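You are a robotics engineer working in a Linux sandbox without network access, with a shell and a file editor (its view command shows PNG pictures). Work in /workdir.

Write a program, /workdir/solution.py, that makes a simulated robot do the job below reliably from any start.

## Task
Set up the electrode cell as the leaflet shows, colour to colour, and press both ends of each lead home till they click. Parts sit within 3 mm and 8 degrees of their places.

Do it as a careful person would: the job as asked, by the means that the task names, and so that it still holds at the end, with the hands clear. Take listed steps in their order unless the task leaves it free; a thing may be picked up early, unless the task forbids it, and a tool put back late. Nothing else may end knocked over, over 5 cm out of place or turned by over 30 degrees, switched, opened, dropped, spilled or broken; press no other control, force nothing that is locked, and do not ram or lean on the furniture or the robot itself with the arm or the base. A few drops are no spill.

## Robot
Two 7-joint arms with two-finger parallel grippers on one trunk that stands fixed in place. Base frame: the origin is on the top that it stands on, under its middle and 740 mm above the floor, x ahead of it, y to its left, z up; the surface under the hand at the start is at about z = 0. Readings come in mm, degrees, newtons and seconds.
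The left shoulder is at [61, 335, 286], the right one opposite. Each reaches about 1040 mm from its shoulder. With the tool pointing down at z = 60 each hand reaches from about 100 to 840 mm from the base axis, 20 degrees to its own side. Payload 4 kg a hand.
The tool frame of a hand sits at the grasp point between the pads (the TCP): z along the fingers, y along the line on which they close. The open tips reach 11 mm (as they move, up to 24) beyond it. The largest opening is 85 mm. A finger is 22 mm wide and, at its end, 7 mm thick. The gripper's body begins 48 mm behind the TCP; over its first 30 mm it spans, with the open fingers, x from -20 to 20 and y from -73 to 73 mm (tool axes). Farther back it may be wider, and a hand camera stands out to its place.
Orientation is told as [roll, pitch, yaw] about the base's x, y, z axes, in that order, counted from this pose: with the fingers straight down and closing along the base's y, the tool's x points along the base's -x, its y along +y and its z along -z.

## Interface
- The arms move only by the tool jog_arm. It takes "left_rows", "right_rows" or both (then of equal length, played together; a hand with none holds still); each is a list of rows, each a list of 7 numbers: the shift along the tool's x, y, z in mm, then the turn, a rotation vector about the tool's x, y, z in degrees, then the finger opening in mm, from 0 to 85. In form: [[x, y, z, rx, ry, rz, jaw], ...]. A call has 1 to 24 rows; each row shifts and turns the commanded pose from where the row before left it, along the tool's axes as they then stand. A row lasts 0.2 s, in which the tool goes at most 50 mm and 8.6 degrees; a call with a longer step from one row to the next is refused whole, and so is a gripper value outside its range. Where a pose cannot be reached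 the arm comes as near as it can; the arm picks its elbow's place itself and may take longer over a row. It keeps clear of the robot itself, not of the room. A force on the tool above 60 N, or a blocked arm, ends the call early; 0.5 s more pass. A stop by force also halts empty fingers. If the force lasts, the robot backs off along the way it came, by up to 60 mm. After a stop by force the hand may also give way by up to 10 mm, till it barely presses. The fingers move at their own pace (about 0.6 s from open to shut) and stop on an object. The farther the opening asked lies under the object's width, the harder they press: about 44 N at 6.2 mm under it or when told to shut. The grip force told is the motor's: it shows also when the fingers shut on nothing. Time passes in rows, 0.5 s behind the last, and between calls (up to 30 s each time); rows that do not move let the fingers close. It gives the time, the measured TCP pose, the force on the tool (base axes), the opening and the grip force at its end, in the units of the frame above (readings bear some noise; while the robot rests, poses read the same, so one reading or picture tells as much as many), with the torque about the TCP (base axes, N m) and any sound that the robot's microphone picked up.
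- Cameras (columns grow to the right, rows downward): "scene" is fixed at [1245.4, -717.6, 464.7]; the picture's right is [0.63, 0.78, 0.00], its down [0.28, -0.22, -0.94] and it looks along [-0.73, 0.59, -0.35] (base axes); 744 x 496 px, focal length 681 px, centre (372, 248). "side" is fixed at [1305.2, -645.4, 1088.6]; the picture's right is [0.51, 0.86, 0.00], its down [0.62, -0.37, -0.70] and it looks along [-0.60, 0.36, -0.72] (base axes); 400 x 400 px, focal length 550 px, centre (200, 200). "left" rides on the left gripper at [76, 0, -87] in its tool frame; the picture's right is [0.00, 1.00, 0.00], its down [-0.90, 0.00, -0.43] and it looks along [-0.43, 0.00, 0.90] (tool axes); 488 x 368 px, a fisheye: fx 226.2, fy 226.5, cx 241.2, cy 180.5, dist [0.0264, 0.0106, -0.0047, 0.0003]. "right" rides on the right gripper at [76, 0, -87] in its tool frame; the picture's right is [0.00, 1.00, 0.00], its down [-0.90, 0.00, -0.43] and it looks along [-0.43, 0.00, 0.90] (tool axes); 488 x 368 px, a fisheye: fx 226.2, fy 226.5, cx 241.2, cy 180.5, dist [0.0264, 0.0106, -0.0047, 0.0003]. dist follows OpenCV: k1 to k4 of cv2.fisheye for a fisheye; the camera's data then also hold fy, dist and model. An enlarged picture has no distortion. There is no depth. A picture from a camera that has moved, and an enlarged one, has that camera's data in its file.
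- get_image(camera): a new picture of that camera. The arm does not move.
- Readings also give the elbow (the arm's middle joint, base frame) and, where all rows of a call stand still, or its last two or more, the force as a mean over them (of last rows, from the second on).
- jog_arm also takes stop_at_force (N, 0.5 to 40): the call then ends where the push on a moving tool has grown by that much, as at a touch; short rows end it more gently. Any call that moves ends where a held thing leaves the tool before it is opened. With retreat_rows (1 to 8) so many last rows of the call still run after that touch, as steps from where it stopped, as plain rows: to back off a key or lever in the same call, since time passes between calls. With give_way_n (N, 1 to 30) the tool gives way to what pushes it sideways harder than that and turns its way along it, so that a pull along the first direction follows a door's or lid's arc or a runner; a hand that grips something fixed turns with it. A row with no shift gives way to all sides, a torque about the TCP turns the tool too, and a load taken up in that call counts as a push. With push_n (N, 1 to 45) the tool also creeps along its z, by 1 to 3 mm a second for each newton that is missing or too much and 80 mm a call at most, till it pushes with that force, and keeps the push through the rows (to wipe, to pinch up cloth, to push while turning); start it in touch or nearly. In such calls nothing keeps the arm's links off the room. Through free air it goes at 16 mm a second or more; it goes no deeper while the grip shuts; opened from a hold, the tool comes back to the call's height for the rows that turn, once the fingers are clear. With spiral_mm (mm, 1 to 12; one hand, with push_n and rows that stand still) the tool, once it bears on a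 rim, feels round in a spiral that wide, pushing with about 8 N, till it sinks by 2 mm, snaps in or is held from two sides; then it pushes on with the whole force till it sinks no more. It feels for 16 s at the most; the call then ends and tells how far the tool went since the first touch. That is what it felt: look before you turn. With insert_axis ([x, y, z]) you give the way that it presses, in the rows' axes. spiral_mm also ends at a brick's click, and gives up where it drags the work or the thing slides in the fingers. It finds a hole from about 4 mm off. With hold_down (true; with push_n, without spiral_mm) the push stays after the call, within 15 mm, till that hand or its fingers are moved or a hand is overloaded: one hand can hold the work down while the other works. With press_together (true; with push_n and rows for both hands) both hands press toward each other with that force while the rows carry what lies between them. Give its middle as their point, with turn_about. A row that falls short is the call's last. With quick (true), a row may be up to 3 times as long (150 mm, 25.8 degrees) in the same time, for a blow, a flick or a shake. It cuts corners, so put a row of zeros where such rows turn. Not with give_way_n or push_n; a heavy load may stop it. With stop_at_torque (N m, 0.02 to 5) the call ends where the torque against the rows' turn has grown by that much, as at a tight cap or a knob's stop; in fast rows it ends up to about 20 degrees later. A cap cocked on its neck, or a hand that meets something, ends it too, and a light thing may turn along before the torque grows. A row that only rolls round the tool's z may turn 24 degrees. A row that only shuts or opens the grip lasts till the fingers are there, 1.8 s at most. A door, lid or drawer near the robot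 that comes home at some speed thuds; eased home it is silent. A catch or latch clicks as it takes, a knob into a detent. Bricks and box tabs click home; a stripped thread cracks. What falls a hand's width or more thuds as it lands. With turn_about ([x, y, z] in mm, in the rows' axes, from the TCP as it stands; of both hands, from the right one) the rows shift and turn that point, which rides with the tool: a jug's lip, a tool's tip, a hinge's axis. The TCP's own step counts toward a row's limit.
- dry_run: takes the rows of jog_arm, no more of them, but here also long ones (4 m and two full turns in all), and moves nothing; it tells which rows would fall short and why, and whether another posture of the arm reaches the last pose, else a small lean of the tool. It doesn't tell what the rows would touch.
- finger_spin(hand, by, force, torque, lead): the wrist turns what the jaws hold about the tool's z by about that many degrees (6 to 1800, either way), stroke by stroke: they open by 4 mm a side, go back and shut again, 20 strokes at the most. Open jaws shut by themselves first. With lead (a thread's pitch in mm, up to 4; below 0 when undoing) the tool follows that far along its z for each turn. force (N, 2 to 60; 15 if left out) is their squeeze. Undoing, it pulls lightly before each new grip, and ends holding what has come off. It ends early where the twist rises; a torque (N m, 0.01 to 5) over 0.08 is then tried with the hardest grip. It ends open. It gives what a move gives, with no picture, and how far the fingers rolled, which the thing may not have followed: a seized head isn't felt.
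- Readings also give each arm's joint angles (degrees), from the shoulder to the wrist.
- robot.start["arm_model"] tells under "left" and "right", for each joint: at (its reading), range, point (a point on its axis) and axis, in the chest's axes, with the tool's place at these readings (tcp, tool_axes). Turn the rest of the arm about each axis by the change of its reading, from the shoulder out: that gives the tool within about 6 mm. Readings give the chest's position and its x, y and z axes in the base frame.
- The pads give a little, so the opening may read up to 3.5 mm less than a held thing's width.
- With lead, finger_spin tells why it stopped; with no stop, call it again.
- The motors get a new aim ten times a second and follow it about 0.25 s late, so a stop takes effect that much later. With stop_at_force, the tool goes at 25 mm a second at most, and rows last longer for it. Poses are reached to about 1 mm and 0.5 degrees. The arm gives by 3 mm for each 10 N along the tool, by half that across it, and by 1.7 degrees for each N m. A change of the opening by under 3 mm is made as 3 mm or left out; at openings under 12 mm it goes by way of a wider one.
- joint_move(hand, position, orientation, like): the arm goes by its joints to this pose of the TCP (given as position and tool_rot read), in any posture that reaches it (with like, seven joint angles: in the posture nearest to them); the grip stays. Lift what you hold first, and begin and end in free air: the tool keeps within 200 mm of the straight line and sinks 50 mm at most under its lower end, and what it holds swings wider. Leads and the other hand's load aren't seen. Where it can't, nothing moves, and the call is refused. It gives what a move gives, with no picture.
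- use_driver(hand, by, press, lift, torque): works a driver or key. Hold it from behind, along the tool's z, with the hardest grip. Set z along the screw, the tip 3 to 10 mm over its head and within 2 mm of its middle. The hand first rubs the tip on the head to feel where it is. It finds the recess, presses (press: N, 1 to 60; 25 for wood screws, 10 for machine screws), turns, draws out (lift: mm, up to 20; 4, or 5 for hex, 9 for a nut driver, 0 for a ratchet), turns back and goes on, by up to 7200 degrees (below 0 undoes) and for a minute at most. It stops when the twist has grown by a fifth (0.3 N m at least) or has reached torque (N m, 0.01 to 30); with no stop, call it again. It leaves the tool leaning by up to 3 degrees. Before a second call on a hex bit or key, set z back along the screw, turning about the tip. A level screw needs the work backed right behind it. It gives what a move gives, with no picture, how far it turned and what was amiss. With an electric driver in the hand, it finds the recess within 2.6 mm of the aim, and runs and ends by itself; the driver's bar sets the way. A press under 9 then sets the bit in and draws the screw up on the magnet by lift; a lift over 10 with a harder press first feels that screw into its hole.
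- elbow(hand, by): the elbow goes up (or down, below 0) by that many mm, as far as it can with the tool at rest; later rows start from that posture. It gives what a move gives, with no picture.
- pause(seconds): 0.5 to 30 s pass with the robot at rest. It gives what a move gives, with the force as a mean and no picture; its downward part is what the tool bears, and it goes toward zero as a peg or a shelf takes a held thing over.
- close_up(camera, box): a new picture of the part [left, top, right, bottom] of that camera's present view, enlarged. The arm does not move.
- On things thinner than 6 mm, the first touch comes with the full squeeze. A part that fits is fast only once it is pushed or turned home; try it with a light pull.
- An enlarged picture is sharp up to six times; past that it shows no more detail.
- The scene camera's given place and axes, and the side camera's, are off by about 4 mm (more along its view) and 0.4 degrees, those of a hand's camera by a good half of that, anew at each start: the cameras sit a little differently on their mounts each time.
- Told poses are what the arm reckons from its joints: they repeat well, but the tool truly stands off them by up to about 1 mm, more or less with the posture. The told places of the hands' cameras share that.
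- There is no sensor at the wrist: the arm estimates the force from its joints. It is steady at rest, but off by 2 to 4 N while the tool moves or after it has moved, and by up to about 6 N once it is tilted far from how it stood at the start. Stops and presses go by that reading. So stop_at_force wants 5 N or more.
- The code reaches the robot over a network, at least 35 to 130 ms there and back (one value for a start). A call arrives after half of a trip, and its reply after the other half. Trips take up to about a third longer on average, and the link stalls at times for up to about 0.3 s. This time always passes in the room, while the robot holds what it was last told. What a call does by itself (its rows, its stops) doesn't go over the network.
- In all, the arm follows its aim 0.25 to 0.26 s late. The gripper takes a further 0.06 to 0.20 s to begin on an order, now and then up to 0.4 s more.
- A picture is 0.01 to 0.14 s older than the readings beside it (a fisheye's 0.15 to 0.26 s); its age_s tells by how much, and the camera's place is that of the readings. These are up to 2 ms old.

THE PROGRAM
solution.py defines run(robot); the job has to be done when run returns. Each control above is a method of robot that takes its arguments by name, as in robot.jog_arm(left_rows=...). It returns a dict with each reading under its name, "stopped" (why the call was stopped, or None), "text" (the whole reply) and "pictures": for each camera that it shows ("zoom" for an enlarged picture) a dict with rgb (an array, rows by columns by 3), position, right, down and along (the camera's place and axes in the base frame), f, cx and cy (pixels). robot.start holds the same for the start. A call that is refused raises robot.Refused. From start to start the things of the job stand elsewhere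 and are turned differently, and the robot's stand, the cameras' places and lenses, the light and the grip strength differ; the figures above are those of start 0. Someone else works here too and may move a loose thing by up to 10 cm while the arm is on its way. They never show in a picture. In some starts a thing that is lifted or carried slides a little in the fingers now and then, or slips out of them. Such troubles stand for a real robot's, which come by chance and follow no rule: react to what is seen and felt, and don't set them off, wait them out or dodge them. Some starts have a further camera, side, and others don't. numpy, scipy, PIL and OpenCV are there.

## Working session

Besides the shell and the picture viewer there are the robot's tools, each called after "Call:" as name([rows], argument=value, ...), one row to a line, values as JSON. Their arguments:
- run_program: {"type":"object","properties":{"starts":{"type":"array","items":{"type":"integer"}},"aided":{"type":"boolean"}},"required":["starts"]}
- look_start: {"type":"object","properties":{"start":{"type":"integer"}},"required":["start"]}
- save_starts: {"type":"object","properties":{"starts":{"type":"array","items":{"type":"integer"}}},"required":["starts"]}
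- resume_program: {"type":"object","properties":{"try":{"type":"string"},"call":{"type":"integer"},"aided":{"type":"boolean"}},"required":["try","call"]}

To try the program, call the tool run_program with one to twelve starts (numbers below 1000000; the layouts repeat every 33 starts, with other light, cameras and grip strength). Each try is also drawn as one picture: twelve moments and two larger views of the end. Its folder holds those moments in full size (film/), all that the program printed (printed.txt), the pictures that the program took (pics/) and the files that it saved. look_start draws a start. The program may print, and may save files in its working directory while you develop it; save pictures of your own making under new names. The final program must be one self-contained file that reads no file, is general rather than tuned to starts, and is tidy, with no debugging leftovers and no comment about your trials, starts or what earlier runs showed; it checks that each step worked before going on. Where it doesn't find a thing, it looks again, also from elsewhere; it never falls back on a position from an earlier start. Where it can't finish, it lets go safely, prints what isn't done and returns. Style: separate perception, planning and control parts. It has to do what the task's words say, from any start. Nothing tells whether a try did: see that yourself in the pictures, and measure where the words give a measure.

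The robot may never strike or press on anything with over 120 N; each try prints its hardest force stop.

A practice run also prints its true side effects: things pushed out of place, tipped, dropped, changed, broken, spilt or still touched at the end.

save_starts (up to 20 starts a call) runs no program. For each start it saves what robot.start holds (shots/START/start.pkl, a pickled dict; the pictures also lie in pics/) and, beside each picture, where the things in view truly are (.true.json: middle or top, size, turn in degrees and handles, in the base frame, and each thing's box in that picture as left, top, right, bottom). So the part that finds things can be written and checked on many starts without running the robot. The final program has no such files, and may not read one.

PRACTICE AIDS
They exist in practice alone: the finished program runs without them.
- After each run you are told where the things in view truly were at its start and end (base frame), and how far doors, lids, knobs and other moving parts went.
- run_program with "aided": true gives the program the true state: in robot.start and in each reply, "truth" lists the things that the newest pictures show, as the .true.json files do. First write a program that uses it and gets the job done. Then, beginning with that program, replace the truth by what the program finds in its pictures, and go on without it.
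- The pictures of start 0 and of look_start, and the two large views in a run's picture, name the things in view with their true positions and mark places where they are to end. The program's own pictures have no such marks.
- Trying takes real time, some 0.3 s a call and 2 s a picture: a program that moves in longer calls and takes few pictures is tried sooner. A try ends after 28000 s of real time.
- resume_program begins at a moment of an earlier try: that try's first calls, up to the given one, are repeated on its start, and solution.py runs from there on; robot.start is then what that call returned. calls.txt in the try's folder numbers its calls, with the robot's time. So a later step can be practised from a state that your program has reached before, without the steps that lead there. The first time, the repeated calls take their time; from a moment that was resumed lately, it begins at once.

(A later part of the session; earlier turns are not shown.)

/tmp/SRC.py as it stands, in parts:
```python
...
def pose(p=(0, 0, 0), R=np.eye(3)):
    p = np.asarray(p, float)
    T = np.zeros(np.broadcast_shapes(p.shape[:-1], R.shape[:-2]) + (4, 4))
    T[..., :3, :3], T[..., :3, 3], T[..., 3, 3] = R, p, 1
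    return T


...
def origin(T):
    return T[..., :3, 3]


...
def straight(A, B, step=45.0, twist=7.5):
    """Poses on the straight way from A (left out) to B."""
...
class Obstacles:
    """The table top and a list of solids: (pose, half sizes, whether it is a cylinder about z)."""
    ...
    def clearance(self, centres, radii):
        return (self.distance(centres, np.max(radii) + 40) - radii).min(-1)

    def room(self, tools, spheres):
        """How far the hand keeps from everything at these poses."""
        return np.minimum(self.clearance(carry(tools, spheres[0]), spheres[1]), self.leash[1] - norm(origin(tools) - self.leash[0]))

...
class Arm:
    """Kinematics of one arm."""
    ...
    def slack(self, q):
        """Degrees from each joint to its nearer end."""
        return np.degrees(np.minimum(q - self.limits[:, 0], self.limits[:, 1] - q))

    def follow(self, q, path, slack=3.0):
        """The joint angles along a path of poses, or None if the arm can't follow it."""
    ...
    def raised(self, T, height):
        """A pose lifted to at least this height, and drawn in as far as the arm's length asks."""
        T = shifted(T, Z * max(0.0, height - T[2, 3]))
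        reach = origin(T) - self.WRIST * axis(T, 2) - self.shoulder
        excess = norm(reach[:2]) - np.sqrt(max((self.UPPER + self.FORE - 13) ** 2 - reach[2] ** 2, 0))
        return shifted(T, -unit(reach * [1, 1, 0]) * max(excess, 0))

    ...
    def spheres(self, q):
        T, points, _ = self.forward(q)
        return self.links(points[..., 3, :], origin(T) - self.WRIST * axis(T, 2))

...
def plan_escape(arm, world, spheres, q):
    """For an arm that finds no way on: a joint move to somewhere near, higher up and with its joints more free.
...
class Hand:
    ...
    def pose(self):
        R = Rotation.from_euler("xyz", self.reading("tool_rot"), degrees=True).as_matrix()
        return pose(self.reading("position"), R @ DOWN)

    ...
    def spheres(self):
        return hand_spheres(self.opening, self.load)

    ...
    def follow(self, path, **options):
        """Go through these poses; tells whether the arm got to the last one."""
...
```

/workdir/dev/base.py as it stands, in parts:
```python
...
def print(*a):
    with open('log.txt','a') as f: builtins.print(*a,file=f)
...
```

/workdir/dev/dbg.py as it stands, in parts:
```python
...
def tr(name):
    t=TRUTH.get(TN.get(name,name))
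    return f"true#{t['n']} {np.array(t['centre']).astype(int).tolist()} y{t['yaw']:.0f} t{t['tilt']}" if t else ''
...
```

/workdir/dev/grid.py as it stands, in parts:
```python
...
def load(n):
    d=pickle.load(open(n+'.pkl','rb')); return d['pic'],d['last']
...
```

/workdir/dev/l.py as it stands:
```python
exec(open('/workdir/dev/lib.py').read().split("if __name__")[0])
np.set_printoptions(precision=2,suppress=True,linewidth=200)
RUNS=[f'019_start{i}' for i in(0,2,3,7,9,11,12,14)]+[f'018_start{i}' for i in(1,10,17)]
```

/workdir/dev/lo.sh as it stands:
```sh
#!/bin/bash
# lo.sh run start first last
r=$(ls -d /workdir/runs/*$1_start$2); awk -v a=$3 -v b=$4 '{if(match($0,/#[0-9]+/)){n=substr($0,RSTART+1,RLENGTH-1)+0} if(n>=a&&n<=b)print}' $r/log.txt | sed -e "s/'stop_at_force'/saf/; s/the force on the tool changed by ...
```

```bash
cd /workdir; cat src/d_motion.py; cat dev/t43.py
```

```text
# ======================================================================================
# Planning
# ======================================================================================

class Arm:
    """Kinematics of one arm."""

    UPPER, FORE, WRIST = 421.0, 314.0, 310.0
    SWIVELS = np.array([0.0, -22, 22, -45, 45, -70, 70])

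    def __init__(self, model, chest):
        self.limits = np.radians(model["range"])
        self.limits[3, 0] = np.radians(12)                # never quite stretched
        self.axes = unit(model["axis"]) @ chest[:3, :3].T
        self.points = carry(chest, model["point"])
        self.tool = chest @ pose(model["tcp"], np.array(model["tool_axes"]).T)
        self.tool, self.points, self.axes = self.forward(-np.radians(model["at"]))
        self.shoulder = np.r_[self.points[0, :2], self.points[1, 2]]
        self.base = frame(Z, np.cross(self.axes[1], Z))
        self.signs = np.sign([a @ self.base[:, 2 - i % 2] for i, a in enumerate(self.axes)])

    def forward(self, q):
        """Tool pose, and a point and the direction of each joint's axis."""
        turns = turn(self.axes, np.degrees(q))
        joints = pose(self.points - (turns @ self.points[..., None])[..., 0], turns)
        T, points, axes = np.eye(4), [], []
        for i in range(7):
            T = T @ joints[..., i, :, :]
            points.append(carry(T, self.points[i]))
            axes.append(T[..., :3, :3] @ self.axes[i])
        return T @ self.tool, np.stack(points, -2), np.stack(axes, -2)

    def solve(self, T, q, rounds=4):
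        """The joint angles nearest to q that reach T, and by how much they miss it."""
        for _ in range(rounds):
            now, points, axes = self.forward(q)
            error = np.r_[(origin(T) - origin(now)) / 300, np.radians(rotvec(T[:3, :3] @ now[:3, :3].T))]
            J = np.c_[np.cross(axes, origin(now) - points) / 300, axes].T
            step = J.T @ np.linalg.solve(J @ J.T + 3e-4 * np.eye(6), error)
            q = q + step * min(1.0, 0.3 / max(abs(step).max(), 1e-9))
        return q, 300 * norm(error)

    def slack(self, q):
        """Degrees from each joint to its nearer end."""
        return np.degrees(np.minimum(q - self.limits[:, 0], self.limits[:, 1] - q))

    def follow(self, q, path, slack=3.0):
        """The joint angles along a path of poses, or None if the arm can't follow it."""
        slack = np.minimum(slack, self.slack(q) - 0.5)
        track = []
        for T in path:
            q, miss = self.solve(T, q, 3)
            if miss > 3 or (self.slack(q) < slack).any():
                return None
            track.append(q)
        return np.array(track)

    def postures(self, T):
        """Joint angles for each swivel of the elbow and either bend of the wrist; the elbows."""
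        reach = (origin(T) - self.WRIST * axis(T, 2) - self.shoulder)[..., None, :] @ self.base
        length = norm(reach)[..., None]
        u = reach / length
        along = np.minimum((length ** 2 + self.UPPER ** 2 - self.FORE ** 2) / (2 * length), self.UPPER - 1e-3)
        up = unit(Z - u * u[..., 2:])
        swivel = np.radians(self.SWIVELS)[:, None]
        out = up * np.cos(swivel) + np.cross(u, up) * np.sin(swivel)
        elbow = u * along + out * np.sqrt(self.UPPER ** 2 - along ** 2)
        upper, fore = unit(elbow), unit(reach - elbow)
        hinge = unit(np.cross(out, u)) * self.signs[3]
        a1 = np.degrees(np.arctan2(upper[..., 1], upper[..., 0]))
        a2, a4 = angle(upper, Z), angle(upper, fore) * self.signs[3]
        R = turn(Z, a1) @ turn(Y, a2)
        hinge = (hinge[..., None, :] @ R)[..., 0, :]
        a3 = np.degrees(np.arctan2(-hinge[..., 0], hinge[..., 1]))
        R = R @ turn(Z, a3) @ turn(Y, a4)
        back = abs(a3) > 110                              # the same place with the shoulder leaning back
        a1, a2, a3 = a1 + 180 * back, np.where(back, -a2, a2), a3 + 180 * back
        W = R.swapaxes(-1, -2) @ self.base.T @ T[..., None, :3, :3] @ self.tool[:3, :3].T @ self.base
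        a5 = np.degrees(np.arctan2(W[..., 1, 2], W[..., 0, 2]))
        a6 = np.degrees(np.arccos(np.clip(W[..., 2, 2], -1, 1)))
        a7 = np.degrees(np.arctan2(W[..., 2, 1], -W[..., 2, 0]))
        q = np.concatenate([np.stack([a1, a2, a3, a4, a5, a6, a7], -1),
                            np.stack([a1, a2, a3, a4, a5 + 180, -a6, a7 + 180], -1)], -2)
        return np.radians((q * self.signs + 180) % 360 - 180), elbow @ self.base.T + self.shoulder

    def raised(self, T, height):
        """A pose lifted to at least this height, and drawn in as far as the arm's length asks."""
        T = shifted(T, Z * max(0.0, height - T[2, 3]))
        reach = origin(T) - self.WRIST * axis(T, 2) - self.shoulder
        excess = norm(reach[:2]) - np.sqrt(max((self.UPPER + self.FORE - 13) ** 2 - reach[2] ** 2, 0))
        return shifted(T, -unit(reach * [1, 1, 0]) * max(excess, 0))

    def links(self, elbow, wrist):
        """Spheres round the upper arm and the forearm."""
        s = np.linspace(0, 1, 6)[:-1, None]
        elbow, wrist = elbow[..., None, :], wrist[..., None, :]
        parts = np.broadcast_arrays(elbow + 0.7 * s * (self.shoulder - elbow), elbow + (s + 0.1) * (wrist - elbow))
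        return np.concatenate(parts, -2), 65.0

    def spheres(self, q):
        T, points, _ = self.forward(q)
        return self.links(points[..., 3, :], origin(T) - self.WRIST * axis(T, 2))

    def best_postures(self, stations, world, play=1.2):
        """For rows of poses, each to be passed in one posture: its joint angles and its cost."""
        q, elbow = self.postures(stations)
        slack = self.slack(q).min(1)
        wrist = origin(stations) - self.WRIST * axis(stations, 2)
        room = np.tile(world.clearance(*self.links(elbow, wrist[..., None, :])).min(1), 2)
        cost = (np.exp(-np.maximum(slack, 0) / 12).sum(-1) * 3 + np.tile(abs(self.SWIVELS), 2) / 45
                + (abs(q[:, 0, :, 4]) / 2.5) ** 4 + np.exp(-np.maximum(room, 0) / 25))
        cost[(slack.min(-1) < 6) | (room < 0) | (np.ptp(q, axis=1).max(-1) > play)] = np.inf
        best, rows = cost.argmin(1), np.arange(len(q))
        return q[rows, 0, best], cost[rows, best]


FINGERS = box([-14, 14], [-60, 60], [-60, 26])          # where they may be, in the tool frame


def hand_spheres(opening, load=None):
    """Spheres that cover gripper, camera, wrist and what is held: centres (tool frame), radii."""
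    face, tip = opening / 2, tip_reach(opening)
    knuckle, corner = (face + 7.5, tip - 44.5), (face + 25.5, tip - 51)
    crank = np.array([55.2, -63.5]) + opening / 85 * np.array([6.9, -23.8])
    rows = []
    for start, end, count, xs, radius in [
            ((face + 3.5, tip - 3.5), (face + 3.5, tip - 34), 6, (-7.5, 0, 7.5), 3.5),
            ((face + 9.5, tip - 10.5), (face + 9.5, tip - 38), 5, (-3, 3), 4.2),
            (knuckle, corner, 3, (-7, 7), 9), (corner, crank, 4, (-6, 6), 11),
            (crank, (30.6, -83.5), 2, (0,), 17), (knuckle, (13.2, -77.5), 3, (-12, 12), 10)]:
        for y, z in np.linspace(start, end, count):
            rows += [(x, side * y, z, radius) for x in xs for side in (-1, 1)]
    rows += [(0, y, -82, 25) for y in (-20, 20)] + [(0, 0, z, 49) for z in (-122, -150)]
    rows += [(0, 0, z, 58) for z in (-190, -230, -270, -310)]
    rows += [(-41, y, z, 20) for y in (-7, 7) for z in (-99, -113)] + [(79, 0, -102, 27), (52, 0, -115, 22)]
    rows = np.array(rows) if load is None else np.r_[rows, load]
    return rows[:, :3], rows[:, 3]


def swing(A, B, s, long_way):
    """Rotations between those of two poses: the tool's z swings over while it rolls evenly."""
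    hinge, degrees = unit(np.cross(axis(A, 2), axis(B, 2))), angle(axis(A, 2), axis(B, 2))
    rest = (turn(hinge, degrees) @ A[:3, :3]).T @ B[:3, :3]
    roll = np.degrees(np.arctan2(rest[1, 0], rest[0, 0]))
    roll -= 360 * np.sign(roll) * long_way
    return turn(hinge, s * degrees) @ A[:3, :3] @ turn(Z, s * roll), degrees + abs(roll)


def plan_route(arm, world, spheres, start, q, stations, posture, cruise):
    """Ways to the first of the stations, from where the arm can go on through the others.

    Each way is a list of legs: (poses, None) for rows, (pose, joint angles) for a joint move.
    """
    goal = stations[0]
    onward = np.concatenate([[goal]] + [straight(a, b) for a, b in zip(stations, stations[1:])])
    need = np.minimum(12.0, world.room(np.array([start, goal]), spheres) - 1)
    below = max((spheres[1] - spheres[0] @ T[2, :3]).max() for T in (start, goal))
    lowest = max(min(start[2, 3], goal[2, 3]), cruise + below)
    heights = [lowest] + [h for h in (110, 160, 200, 240, 290, 350, 420, 480) if h > lowest + 15]

    def clear(tools, track=None):
        off = origin(tools)[:, None] - origin(np.array([start, goal]))
        wanted = need + 0.15 * norm(off[..., :2]) + np.minimum(0.15 * abs(off[..., 2]), np.maximum(2 - need, 0))
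        wanted = np.minimum(12.0, wanted.min(1))
        return ((world.room(tools, spheres) >= wanted).all()
                and (track is None or world.clearance(*arm.spheres(track)).min() > -8))

    def vertical(A, B):
        return straight(A, B, 20) if gap(A, B)[0] > 1e-6 else np.zeros((0, 4, 4))

    for long_way in (False, True):
        tries = 0
        for height in heights:
            A, B = arm.raised(start, height), arm.raised(goal, height)
            count = int(np.ceil(max(1, gap(A, B)[0] / 21, swing(A, B, 1.0, long_way)[1] / 4)))
            s = np.arange(1, count + 1) / count
            across = pose(origin(A) + s[:, None] * (origin(B) - origin(A)), swing(A, B, s, long_way)[0])
            legs = [vertical(start, A), across, vertical(B, goal)]
            if tries < 2 and clear(np.concatenate(legs)):
                tries += 1
                rows = np.concatenate([leg[::-2][::-1] for leg in legs])
                track = arm.follow(q, np.concatenate([rows, onward]))
                if track is not None and world.clearance(*arm.spheres(track)).min() > -8:
                    yield [(rows, None)]
                    break
    for height, detours in [*((height, 0) for height in heights), *((height, 40) for height in heights[1::2])]:
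        A, B = arm.raised(start, height), arm.raised(goal, height)
        up, down = vertical(start, A), vertical(B, goal)
        rise, sink = arm.follow(q, [start, *up]), arm.follow(arm.solve(goal, posture, 12)[0], [goal, *vertical(goal, B)])
        if rise is None or sink is None or not clear(np.concatenate([[goal], up, down])):
            continue
        bends = np.random.default_rng(0).normal(0, 0.35, (detours, 7)) if detours else np.zeros((1, 7))
        for bend in bends[np.argsort(norm(bends))]:
            track = np.linspace(rise[-1], sink[-1], 49) + bend * abs(np.sin(np.linspace(0, np.pi, 49)))[:, None] ** 0.7
            tools = arm.forward(track)[0]
            if (not detours or arm.slack(track[3:-3]).min() > 5) and clear(tools[1:-1], track):
                chord = np.linspace(origin(A), origin(B), 49)
                wide = norm(origin(tools) - chord).max() > 140 or tools[:, 2, 3].min() < min(A[2, 3], B[2, 3]) - 35
                spans = [(i, i + 5) for i in range(3, 44, 8)] if detours else [(12, 25), (28, 41)] if wide else []
                stops = [i + abs(track[i:j, 5]).clip(0, 0.3).argmax() for i, j in spans]          # not with a straight wrist
                yield [(up, None), *((tools[i], track[i]) for i in stops), (B, sink[-1]), (down, None)]
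                break


def plan_escape(arm, world, spheres, q):
    """For an arm that finds no way on: a joint move to somewhere near, higher up and with its joints more free.
    Gives the pose and the posture, or None if there is little to gain."""
    track = np.linspace(q, q + np.random.default_rng(0).normal(0, 0.25, (400, 7)), 9, axis=1)
    tools = arm.forward(track)[0]
    room, height = world.room(tools, spheres), tools[..., 2, 3]
    slack = np.minimum(arm.slack(track).min(-1), np.degrees(abs(track[..., 5])))
    freedom = np.minimum(slack, 35) + np.minimum(height, 330) / 20 - norm(origin(tools - tools[0, 0])) / 40
    safe = (room > min(room[0, 0] - 1, 25)) & (height > height[0, 0] - 3) & (world.clearance(*arm.spheres(track)) > -8)
    gain = (freedom[:, -1] - freedom[:, 0]) * safe.all(1)
    return (tools[gain.argmax(), -1], track[gain.argmax(), -1]) if gain.max() > 10 else None


def plan_view(arm, world, q, target, distance, steepness=(90, 75, 60), avoid=(), dislike=None, spare=18.0):
    """Hand poses and postures to see a target from, best first, and not along the ways to avoid.
    What is to dislike about other ways is told by a function."""
    bearing, elevation, roll = grid(np.arange(0, 360, 30), steepness, np.arange(0, 360, 30))
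    way = heading(bearing, elevation)
    cost = abs(elevation - steepness[0]) / (25 if len(steepness) > 2 else 3)
    keep = world.in_sight(target + way * distance, target, spare) & ((elevation < 90) | (bearing == 0))
    for other in avoid:
        keep &= angle(way, other) > 28
    way, roll, cost = way[keep], roll[keep], cost[keep]
    if dislike and len(way):
        ways, which = np.unique(way, axis=0, return_inverse=True)
        cost += dislike(ways)[which.ravel()]
    R = frame(-way, X) @ turn(Z, roll) @ turn(Y, np.interp(distance, [200, 250, 380], [17, 7, 3]))
    tools = pose(target + way * distance - R @ origin(CAMERA), R)
    room = world.room(tools, hand_spheres(85))
    tools, cost = tools[room > 14], cost[room > 14]
    if not len(tools):
        return []
    postures, strain = arm.best_postures(tools[:, None], world)
    cost += strain + abs(postures - q).max(-1) * 1.2
    return [(tools[i], postures[i]) for i in np.argsort(cost)[:4] if np.isfinite(cost[i])]
exec(open('/workdir/dev/l.py').read())
for f in sorted(glob.glob('/workdir/runs/05[5-9]*/v/route*.pk')+glob.glob('/workdir/runs/048*/v/route*.pk')):
    D=os.path.dirname(f)+'/'; d=pickle.load(open(f,'rb')); w=Obstacles(d['solids'],0)
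    st=pickle.load(open(D+'start.pk','rb')); arm=Arm(st['arm_model'][d['hand']],pose(st['chest position'],np.array(st['chest axes']).T))
    t=time.time(); legs=next(plan_route(arm,w,d['sp'],d['start'],d['q'],d['st'],d['po'],d['cruise']),None)
    print(f[14:].replace('/v/',' '),d['hand'],origin(d['start']).round(),origin(d['st'][0]).round(),legs and [origin(T).round().astype(int).tolist() for T,l in legs if l is not None],f'{time.time()-t:.1f}s')
```

```bash
cd /workdir; ls runs/067_start158/v/ | grep route | tail; cat > dev/t56.py <<'E'
exec(open('/workdir/dev/l.py').read())
for f in sorted(glob.glob('/workdir/runs/067_start158/v/route69*.pk'))[:2]:
    D=os.path.dirname(f)+'/'; d=pickle.load(open(f,'rb')); w=Obstacles(d['solids'],0)
    st=pickle.load(open(D+'start.pk','rb')); arm=Arm(st['arm_model'][d['hand']],pose(st['chest position'],np.array(st['chest axes']).T))
    print(f, d['hand'], origin(d['start']).round(), d['start'][:3,:3].round(2), np.degrees(d['q']).round(), arm.slack(d['q']).round(), 'room', w.room(d['start'],d['sp']), 'clear', w.clearance(*arm.spheres(d['q'])), d['cruise'])
    print(' goal',origin(d['st'][0]).round(), np.degrees(d['po']).round())
    for h in (180,200,240,290):
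        A=arm.raised(d['start'],h); up=straight(d['start'],A,20); tr=arm.follow(d['q'],[d['start'],*up])
        print(h, None if tr is None else arm.slack(tr[-1]).round(), w.room(up,d['sp']).round())
    print(plan_escape(arm,w,d['sp'],d['q']))
E
python dev/t56.py; dev/lo.sh 067 158 680 700 | cut -c1-220
```

```text
route477.pk
route527.pk
route670.pk
route671.pk
route692.pk
route693.pk
/workdir/runs/067_start158/v/route692.pk right [231. 240. 165.] [[ 0.86  0.5   0.11]
 [ 0.51 -0.84 -0.2 ]
 [-0.01  0.22 -0.97]] [ 69.  56. -24.  48.  26.  90. -57.] [106.  70. 152.  36. 149.  27. 118.] room 21.66768332209047 clear 13.371994053625585 175.0
 goal [226.  72. 346.] [  59.    0.   -0.  106.  -16.   51. -111.]
180 [105.  71. 151.  35. 149.  25. 119.] [21.]
200 [105.  71. 151.  32. 149.  22. 120.] [21. 18.]
240 [104.  72. 151.  26. 149.  16. 122.] [21. 18.  7. -7.]
290 [102.  72. 152.  15. 148.   6. 125.] [ 21.  18.   9.  -4. -14. -19. -19.]
None
/workdir/runs/067_start158/v/route693.pk right [231. 240. 165.] [[ 0.86  0.5   0.11]
 [ 0.51 -0.84 -0.2 ]
 [-0.01  0.22 -0.97]] [ 69.  56. -24.  48.  26.  90. -57.] [106.  70. 152.  36. 149.  27. 118.] room 21.66768332209047 clear 13.371994053625585 175.0
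 goal [ 288. -236.  429.] [ 22. -11.   0.  94.  -0.  94.   8.]
180 [105.  71. 151.  35. 149.  25. 119.] [21.]
200 [105.  71. 151.  32. 149.  22. 120.] [21. 18.]
240 [104.  72. 151.  26. 149.  16. 122.] [21. 18.  7. -7.]
290 [102.  72. 152.  15. 148.   6. 125.] [ 21.  18.   9.  -4. -14. -19. -19.]
None
  #680 t1125.7 r15 [475.8, -109.1, 253.8] [-2, -13, 153] F [0.9, -0.8, -2.1] o 21.5  ['stops so far: 1, the hardest at 60 N']
>      share 0.46
> #683 check blue connector = False [286.7 231.2   7.6]z[-0.64, 0.77, 0.07]y32.4  true#683 [287, 232, 10] y35 t88 cpu7
  #684 t1130.0 r11 [251.7, 163.8, 156.4] [-15, 7, -151] F [-1.5, -0.8, -1.8] o 21.5  ['stops so far: 1, the hardest at 60 N']
  #687 t1135.8 r20 [238.9, 175.5, 156.5] [26, -8, -61] F [-1.6, -1.0, 1.6] o 21.5  ['stops so far: 1, the hardest at 60 N']
  #690 t1141.3 r18 [232.1, 239.8, 164.2] [13, -1, -150] F [1.1, -0.7, 0.1] o 21.5  ['stops so far: 1, the hardest at 60 N']
>      ends ['blue connector']  [114, 0, 0]
>     no route right [230.5 239.9 165.1] [310.7 171.5 161.9]
>     no route right [230.5 239.9 165.1] [288.5 148.1 152.7]
>     no route right [230.5 239.9 165.1] [280.3 121.6 133.8]
>     no route right [230.5 239.9 165.1] [288.5  99.1 110.3]
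>     no route right [230.5 239.9 165.1] [340.6 118.4 229.1]
>     no route right [230.5 239.9 165.1] [373.  133.4 225.9]
>     no route right [230.5 239.9 165.1] [405.4 134.4 210.6]
>     no route right [230.5 239.9 165.1] [316.9  93.4 219.3]
>     no route right [230.5 239.9 165.1] [380.   49.7 311.3]
>     no route right [230.5 239.9 165.1] [413.4  65.1 308. ]
>     no route right [230.5 239.9 165.1] [355.6  23.9 301.2]
>     no route right [230.5 239.9 165.1] [346.6  -5.3 280.4]
>      ends ['blue connector']  [114, 0, 0]
> #692 inspect_end blue connector = True [286.4 231.1   7.3]z[-0.64, 0.77, 0.0]y39.2 d[-0.3 -0.1 -0.3] true#692 [287, 232, 10] y35 t88 cpu13
> #692 plan_install blue connector = Plan(inf) 
> #692 plan_fetch blue connector = Plan(15.7 tilt 75 G[19.3 -8.3  3. ] to [ 640.8 -297.6    7.5]z[-0.64, 0.77, 0.0]y39.7) 
>     no route right [230.5 239.9 165.1] [269.  178.2 170.1]
>     no route right [230.5 239.9 165.1] [278.  184.2 170. ]
>     no route right [230.5 239.9 165.1] [246.  154.3 164.8]
>     no route right [230.5 239.9 165.1] [270.2 152.  164.7]
>     no route right [230.5 239.9 165.1] [289.5 142.1 250.8]
>     no route right [230.5 239.9 165.1] [305.5 128.8 245. ]
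>     no route right [230.5 239.9 165.1] [265.  116.6 245.1]
>     no route right [230.5 239.9 165.1] [313.8  96.7 231.6]
>     no route right [230.5 239.9 165.1] [317.   94.2 350.6]
>     no route right [230.5 239.9 165.1] [291.8  67.9 344.8]
>     no route right [230.5 239.9 165.1] [282.5  34.9 331. ]
>     no route right [230.5 239.9 165.1] [226.1  72.3 345.9]
>     no route right [230.5 239.9 165.1] [269.  178.2 170.1]
>     no route right [230.5 239.9 165.1] [278.  184.2 170. ]
>     no route right [230.5 239.9 165.1] [246.  154.3 164.8]
>     no route right [230.5 239.9 165.1] [270.2 152.  164.7]
>     no route right [230.5 239.9 165.1] [289.5 142.1 250.8]
>     no route right [230.5 239.9 165.1] [305.5 128.8 245. ]
>     no route right [230.5 239.9 165.1] [265.  116.6 245.1]
>     no route right [230.5 239.9 165.1] [313.8  96.7 231.6]
>     no route right [230.5 239.9 165.1] [317.   94.2 350.6]
>     no route right [230.5 239.9 165.1] [291.8  67.9 344.8]
>     no route right [230.5 239.9 165.1] [282.5  34.9 331. ]
>     no route right [230.5 239.9 165.1] [226.1  72.3 345.9]
> #692 inspect_cord blue connector = z[23, 32, 24, 11, 7, 4, 2, 2, 2, 2, 2] e[1, 1, 1, 1, 2, 2, 2, 2, 2, 2, 2] [286.4 231.1   7.3]z[-0.64, 0.77, 0.0]y39.2  true#692 [287, 232, 10] y35 t88 cpu19
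> #692 plan_hoist blue connector = Hoist(9.3 at [268.1 195.1  26.9] hang 108 to [ 700.8 -257.7  132.5]) 
  #693 t1173.4 r1 [232.1, 239.9, 164.6] [13, -1, -150] F [1.2, -0.9, 0.2] o 30.7  ['stops so far: 1, the hardest at 60 N']
>     no route right [230.5 239.9 165.1] [278.7 247.8  86.3]
>  #693 take blue connector TROUBLE the hand finds no way true#693 [287, 232, 10] y35 t88
> #693 fetch blue connector TROUBLE the hand finds no way true#693 [287, 232, 10] y35 t88
>#693 attempt blue connector TROUBLE the hand finds no way true#693 [287, 232, 10] y35 t88
>     no route right [230.5 239.9 165.1] [423.4 -55.7 229.2]
>     no route right [230.5 239.9 165.1] [448.5 -56.7 239.8]
>     no route right [230.5 239.9 165.1] [429.7 -76.1 241. ]
>     no route right [230.5 239.9 165.1] [454.7 -78.6 248.9]
>     no route right [230.5 239.9 165.1] [363.1 -34.5 284.2]
>     no route right [230.5 239.9 165.1] [371.6 -63.  300.9]
>     no route right [230.5 239.9 165.1] [ 470.6 -133.5  331.9]
>     no route right [230.5 239.9 165.1] [ 437.7 -141.1  327.4]
>     no route right [230.5 239.9 165.1] [322.7 -98.6 382. ]
>     no route right [230.5 239.9 165.1] [ 403.5 -156.2  411.2]
>     no route right [230.5 239.9 165.1] [344.5 -25.  381.8]
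>     no route right [230.5 239.9 165.1] [299.5 -77.  364.1]
> #693 check blue connector TROUBLE there is no place to look from true#693 [287, 232, 10] y35 t88
>#693 attempt blue connector TROUBLE there is no place to look from true#693 [287, 232, 10] y35 t88
>     no route right [230.5 239.9 165.1] [423.4 -55.7 229.2]
>     no route right [230.5 239.9 165.1] [448.5 -56.7 239.8]
>     no route right [230.5 239.9 165.1] [429.7 -76.1 241. ]
>     no route right [230.5 239.9 165.1] [454.7 -78.6 248.9]
>     no route right [230.5 239.9 165.1] [363.1 -34.5 284.2]
>     no route right [230.5 239.9 165.1] [371.6 -63.  300.9]
>     no route right [230.5 239.9 165.1] [ 470.6 -133.5  331.9]
>     no route right [230.5 239.9 165.1] [ 437.7 -141.1  327.4]
>     no route right [230.5 239.9 165.1] [322.7 -98.6 382. ]
>     no route right [230.5 239.9 165.1] [ 403.5 -156.2  411.2]
>     no route right [230.5 239.9 165.1] [344.5 -25.  381.8]
>     no route right [230.5 239.9 165.1] [299.5 -77.  364.1]
> #693 check blue connector TROUBLE there is no place to look from true#693 [287, 232, 10] y35 t88
>#693 attempt blue connector TROUBLE there is no place to look from true#693 [287, 232, 10] y35 t88
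>     no route right [230.5 239.9 165.1] [423.4 -55.7 229.2]
>     no route right [230.5 239.9 165.1] [448.5 -56.7 239.8]
>     no route right [230.5 239.9 165.1] [429.7 -76.1 241. ]
>     no route right [230.5 239.9 165.1] [454.7 -78.6 248.9]
>     no route right [230.5 239.9 165.1] [363.1 -34.5 284.2]
>     no route right [230.5 239.9 165.1] [371.6 -63.  300.9]
>     no route right [230.5 239.9 165.1] [ 470.6 -133.5  331.9]
>     no route right [230.5 239.9 165.1] [ 437.7 -141.1  327.4]
>     no route right [230.5 239.9 165.1] [322.7 -98.6 382. ]
>     no route right [230.5 239.9 165.1] [ 403.5 -156.2  411.2]
>     no route right [230.5 239.9 165.1] [344.5 -25.  381.8]
>     no route right [230.5 239.9 165.1] [299.5 -77.  364.1]
> #693 check blue connector TROUBLE there is no place to look from true#693 [287, 232, 10] y35 t88
>#693 attempt blue connector TROUBLE there is no place to look from true#693 [287, 232, 10] y35 t88
>     no route right [230.5 239.9 165.1] [423.4 -55.7 229.2]
>     no route right [230.5 239.9 165.1] [448.5 -56.7 239.8]
>     no route right [230.5 239.9 165.1] [429.7 -76.1 241. ]
>     no route right [230.5 239.9 165.1] [454.7 -78.6 248.9]
>     no route right [230.5 239.9 165.1] [363.1 -34.5 284.2]
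>     no route right [230.5 239.9 165.1] [371.6 -63.  300.9]
>     no route right [230.5 239.9 165.1] [ 470.6 -133.5  331.9]
>     no route right [230.5 239.9 165.1] [ 437.7 -141.1  327.4]
>     no route right [230.5 239.9 165.1] [322.7 -98.6 382. ]
>     no route right [230.5 239.9 165.1] [ 403.5 -156.2  411.2]
>     no route right [230.5 239.9 165.1] [344.5 -25.  381.8]
>     no route right [230.5 239.9 165.1] [299.5 -77.  364.1]
> #693 check blue connector TROUBLE there is no place to look from true#693 [287, 232, 10] y35 t88
>#693 attempt blue connector TROUBLE there is no place to look from true#693 [287, 232, 10] y35 t88
>     no route right [230.5 239.9 165.1] [423.4 -55.7 229.2]
>     no route right [230.5 239.9 165.1] [448.5 -56.7 239.8]
>     no route right [230.5 239.9 165.1] [429.7 -76.1 241. ]
>     no route right [230.5 239.9 165.1] [454.7 -78.6 248.9]
>     no route right [230.5 239.9 165.1] [363.1 -34.5 284.2]
>     no route right [230.5 239.9 165.1] [371.6 -63.  300.9]
>     no route right [230.5 239.9 165.1] [ 470.6 -133.5  331.9]
>     no route right [230.5 239.9 165.1] [ 437.7 -141.1  327.4]
>     no route right [230.5 239.9 165.1] [322.7 -98.6 382. ]
>     no route right [230.5 239.9 165.1] [ 403.5 -156.2  411.2]
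>     no route right [230.5 239.9 165.1] [344.5 -25.  381.8]
>     no route right [230.5 239.9 165.1] [299.5 -77.  364.1]
> #693 check blue connector TROUBLE there is no place to look from true#693 [287, 232, 10] y35 t88
>#693 attempt blue connector TROUBLE there is no place to look from true#693 [287, 232, 10] y35 t88
>     no route right [230.5 239.9 165.1] [423.4 -55.7 229.2]
>     no route right [230.5 239.9 165.1] [448.5 -56.7 239.8]
>     no route right [230.5 239.9 165.1] [429.7 -76.1 241. ]
>     no route right [230.5 239.9 165.1] [454.7 -78.6 248.9]
>     no route right [230.5 239.9 165.1] [363.1 -34.5 284.2]
>     no route right [230.5 239.9 165.1] [371.6 -63.  300.9]
>     no route right [230.5 239.9 165.1] [ 470.6 -133.5  331.9]
>     no route right [230.5 239.9 165.1] [ 437.7 -141.1  327.4]
>     no route right [230.5 239.9 165.1] [322.7 -98.6 382. ]
>     no route right [230.5 239.9 165.1] [ 403.5 -156.2  411.2]
>     no route right [230.5 239.9 165.1] [344.5 -25.  381.8]
>     no route right [230.5 239.9 165.1] [299.5 -77.  364.1]
> #693 check blue connector TROUBLE there is no place to look from true#693 [287, 232, 10] y35 t88
>#693 attempt blue connector TROUBLE there is no place to look from true#693 [287, 232, 10] y35 t88
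>     no route right [230.5 239.9 165.1] [ 314.3 -138.2  429.1]
>     no route right [230.5 239.9 165.1] [ 288.2 -164.3  429.1]
>     no route right [230.5 239.9 165.1] [ 278.7 -200.   429.1]
>     no route right [230.5 239.9 165.1] [ 288.2 -235.7  429.1]
> end cpu 257 clock 1173.4
```

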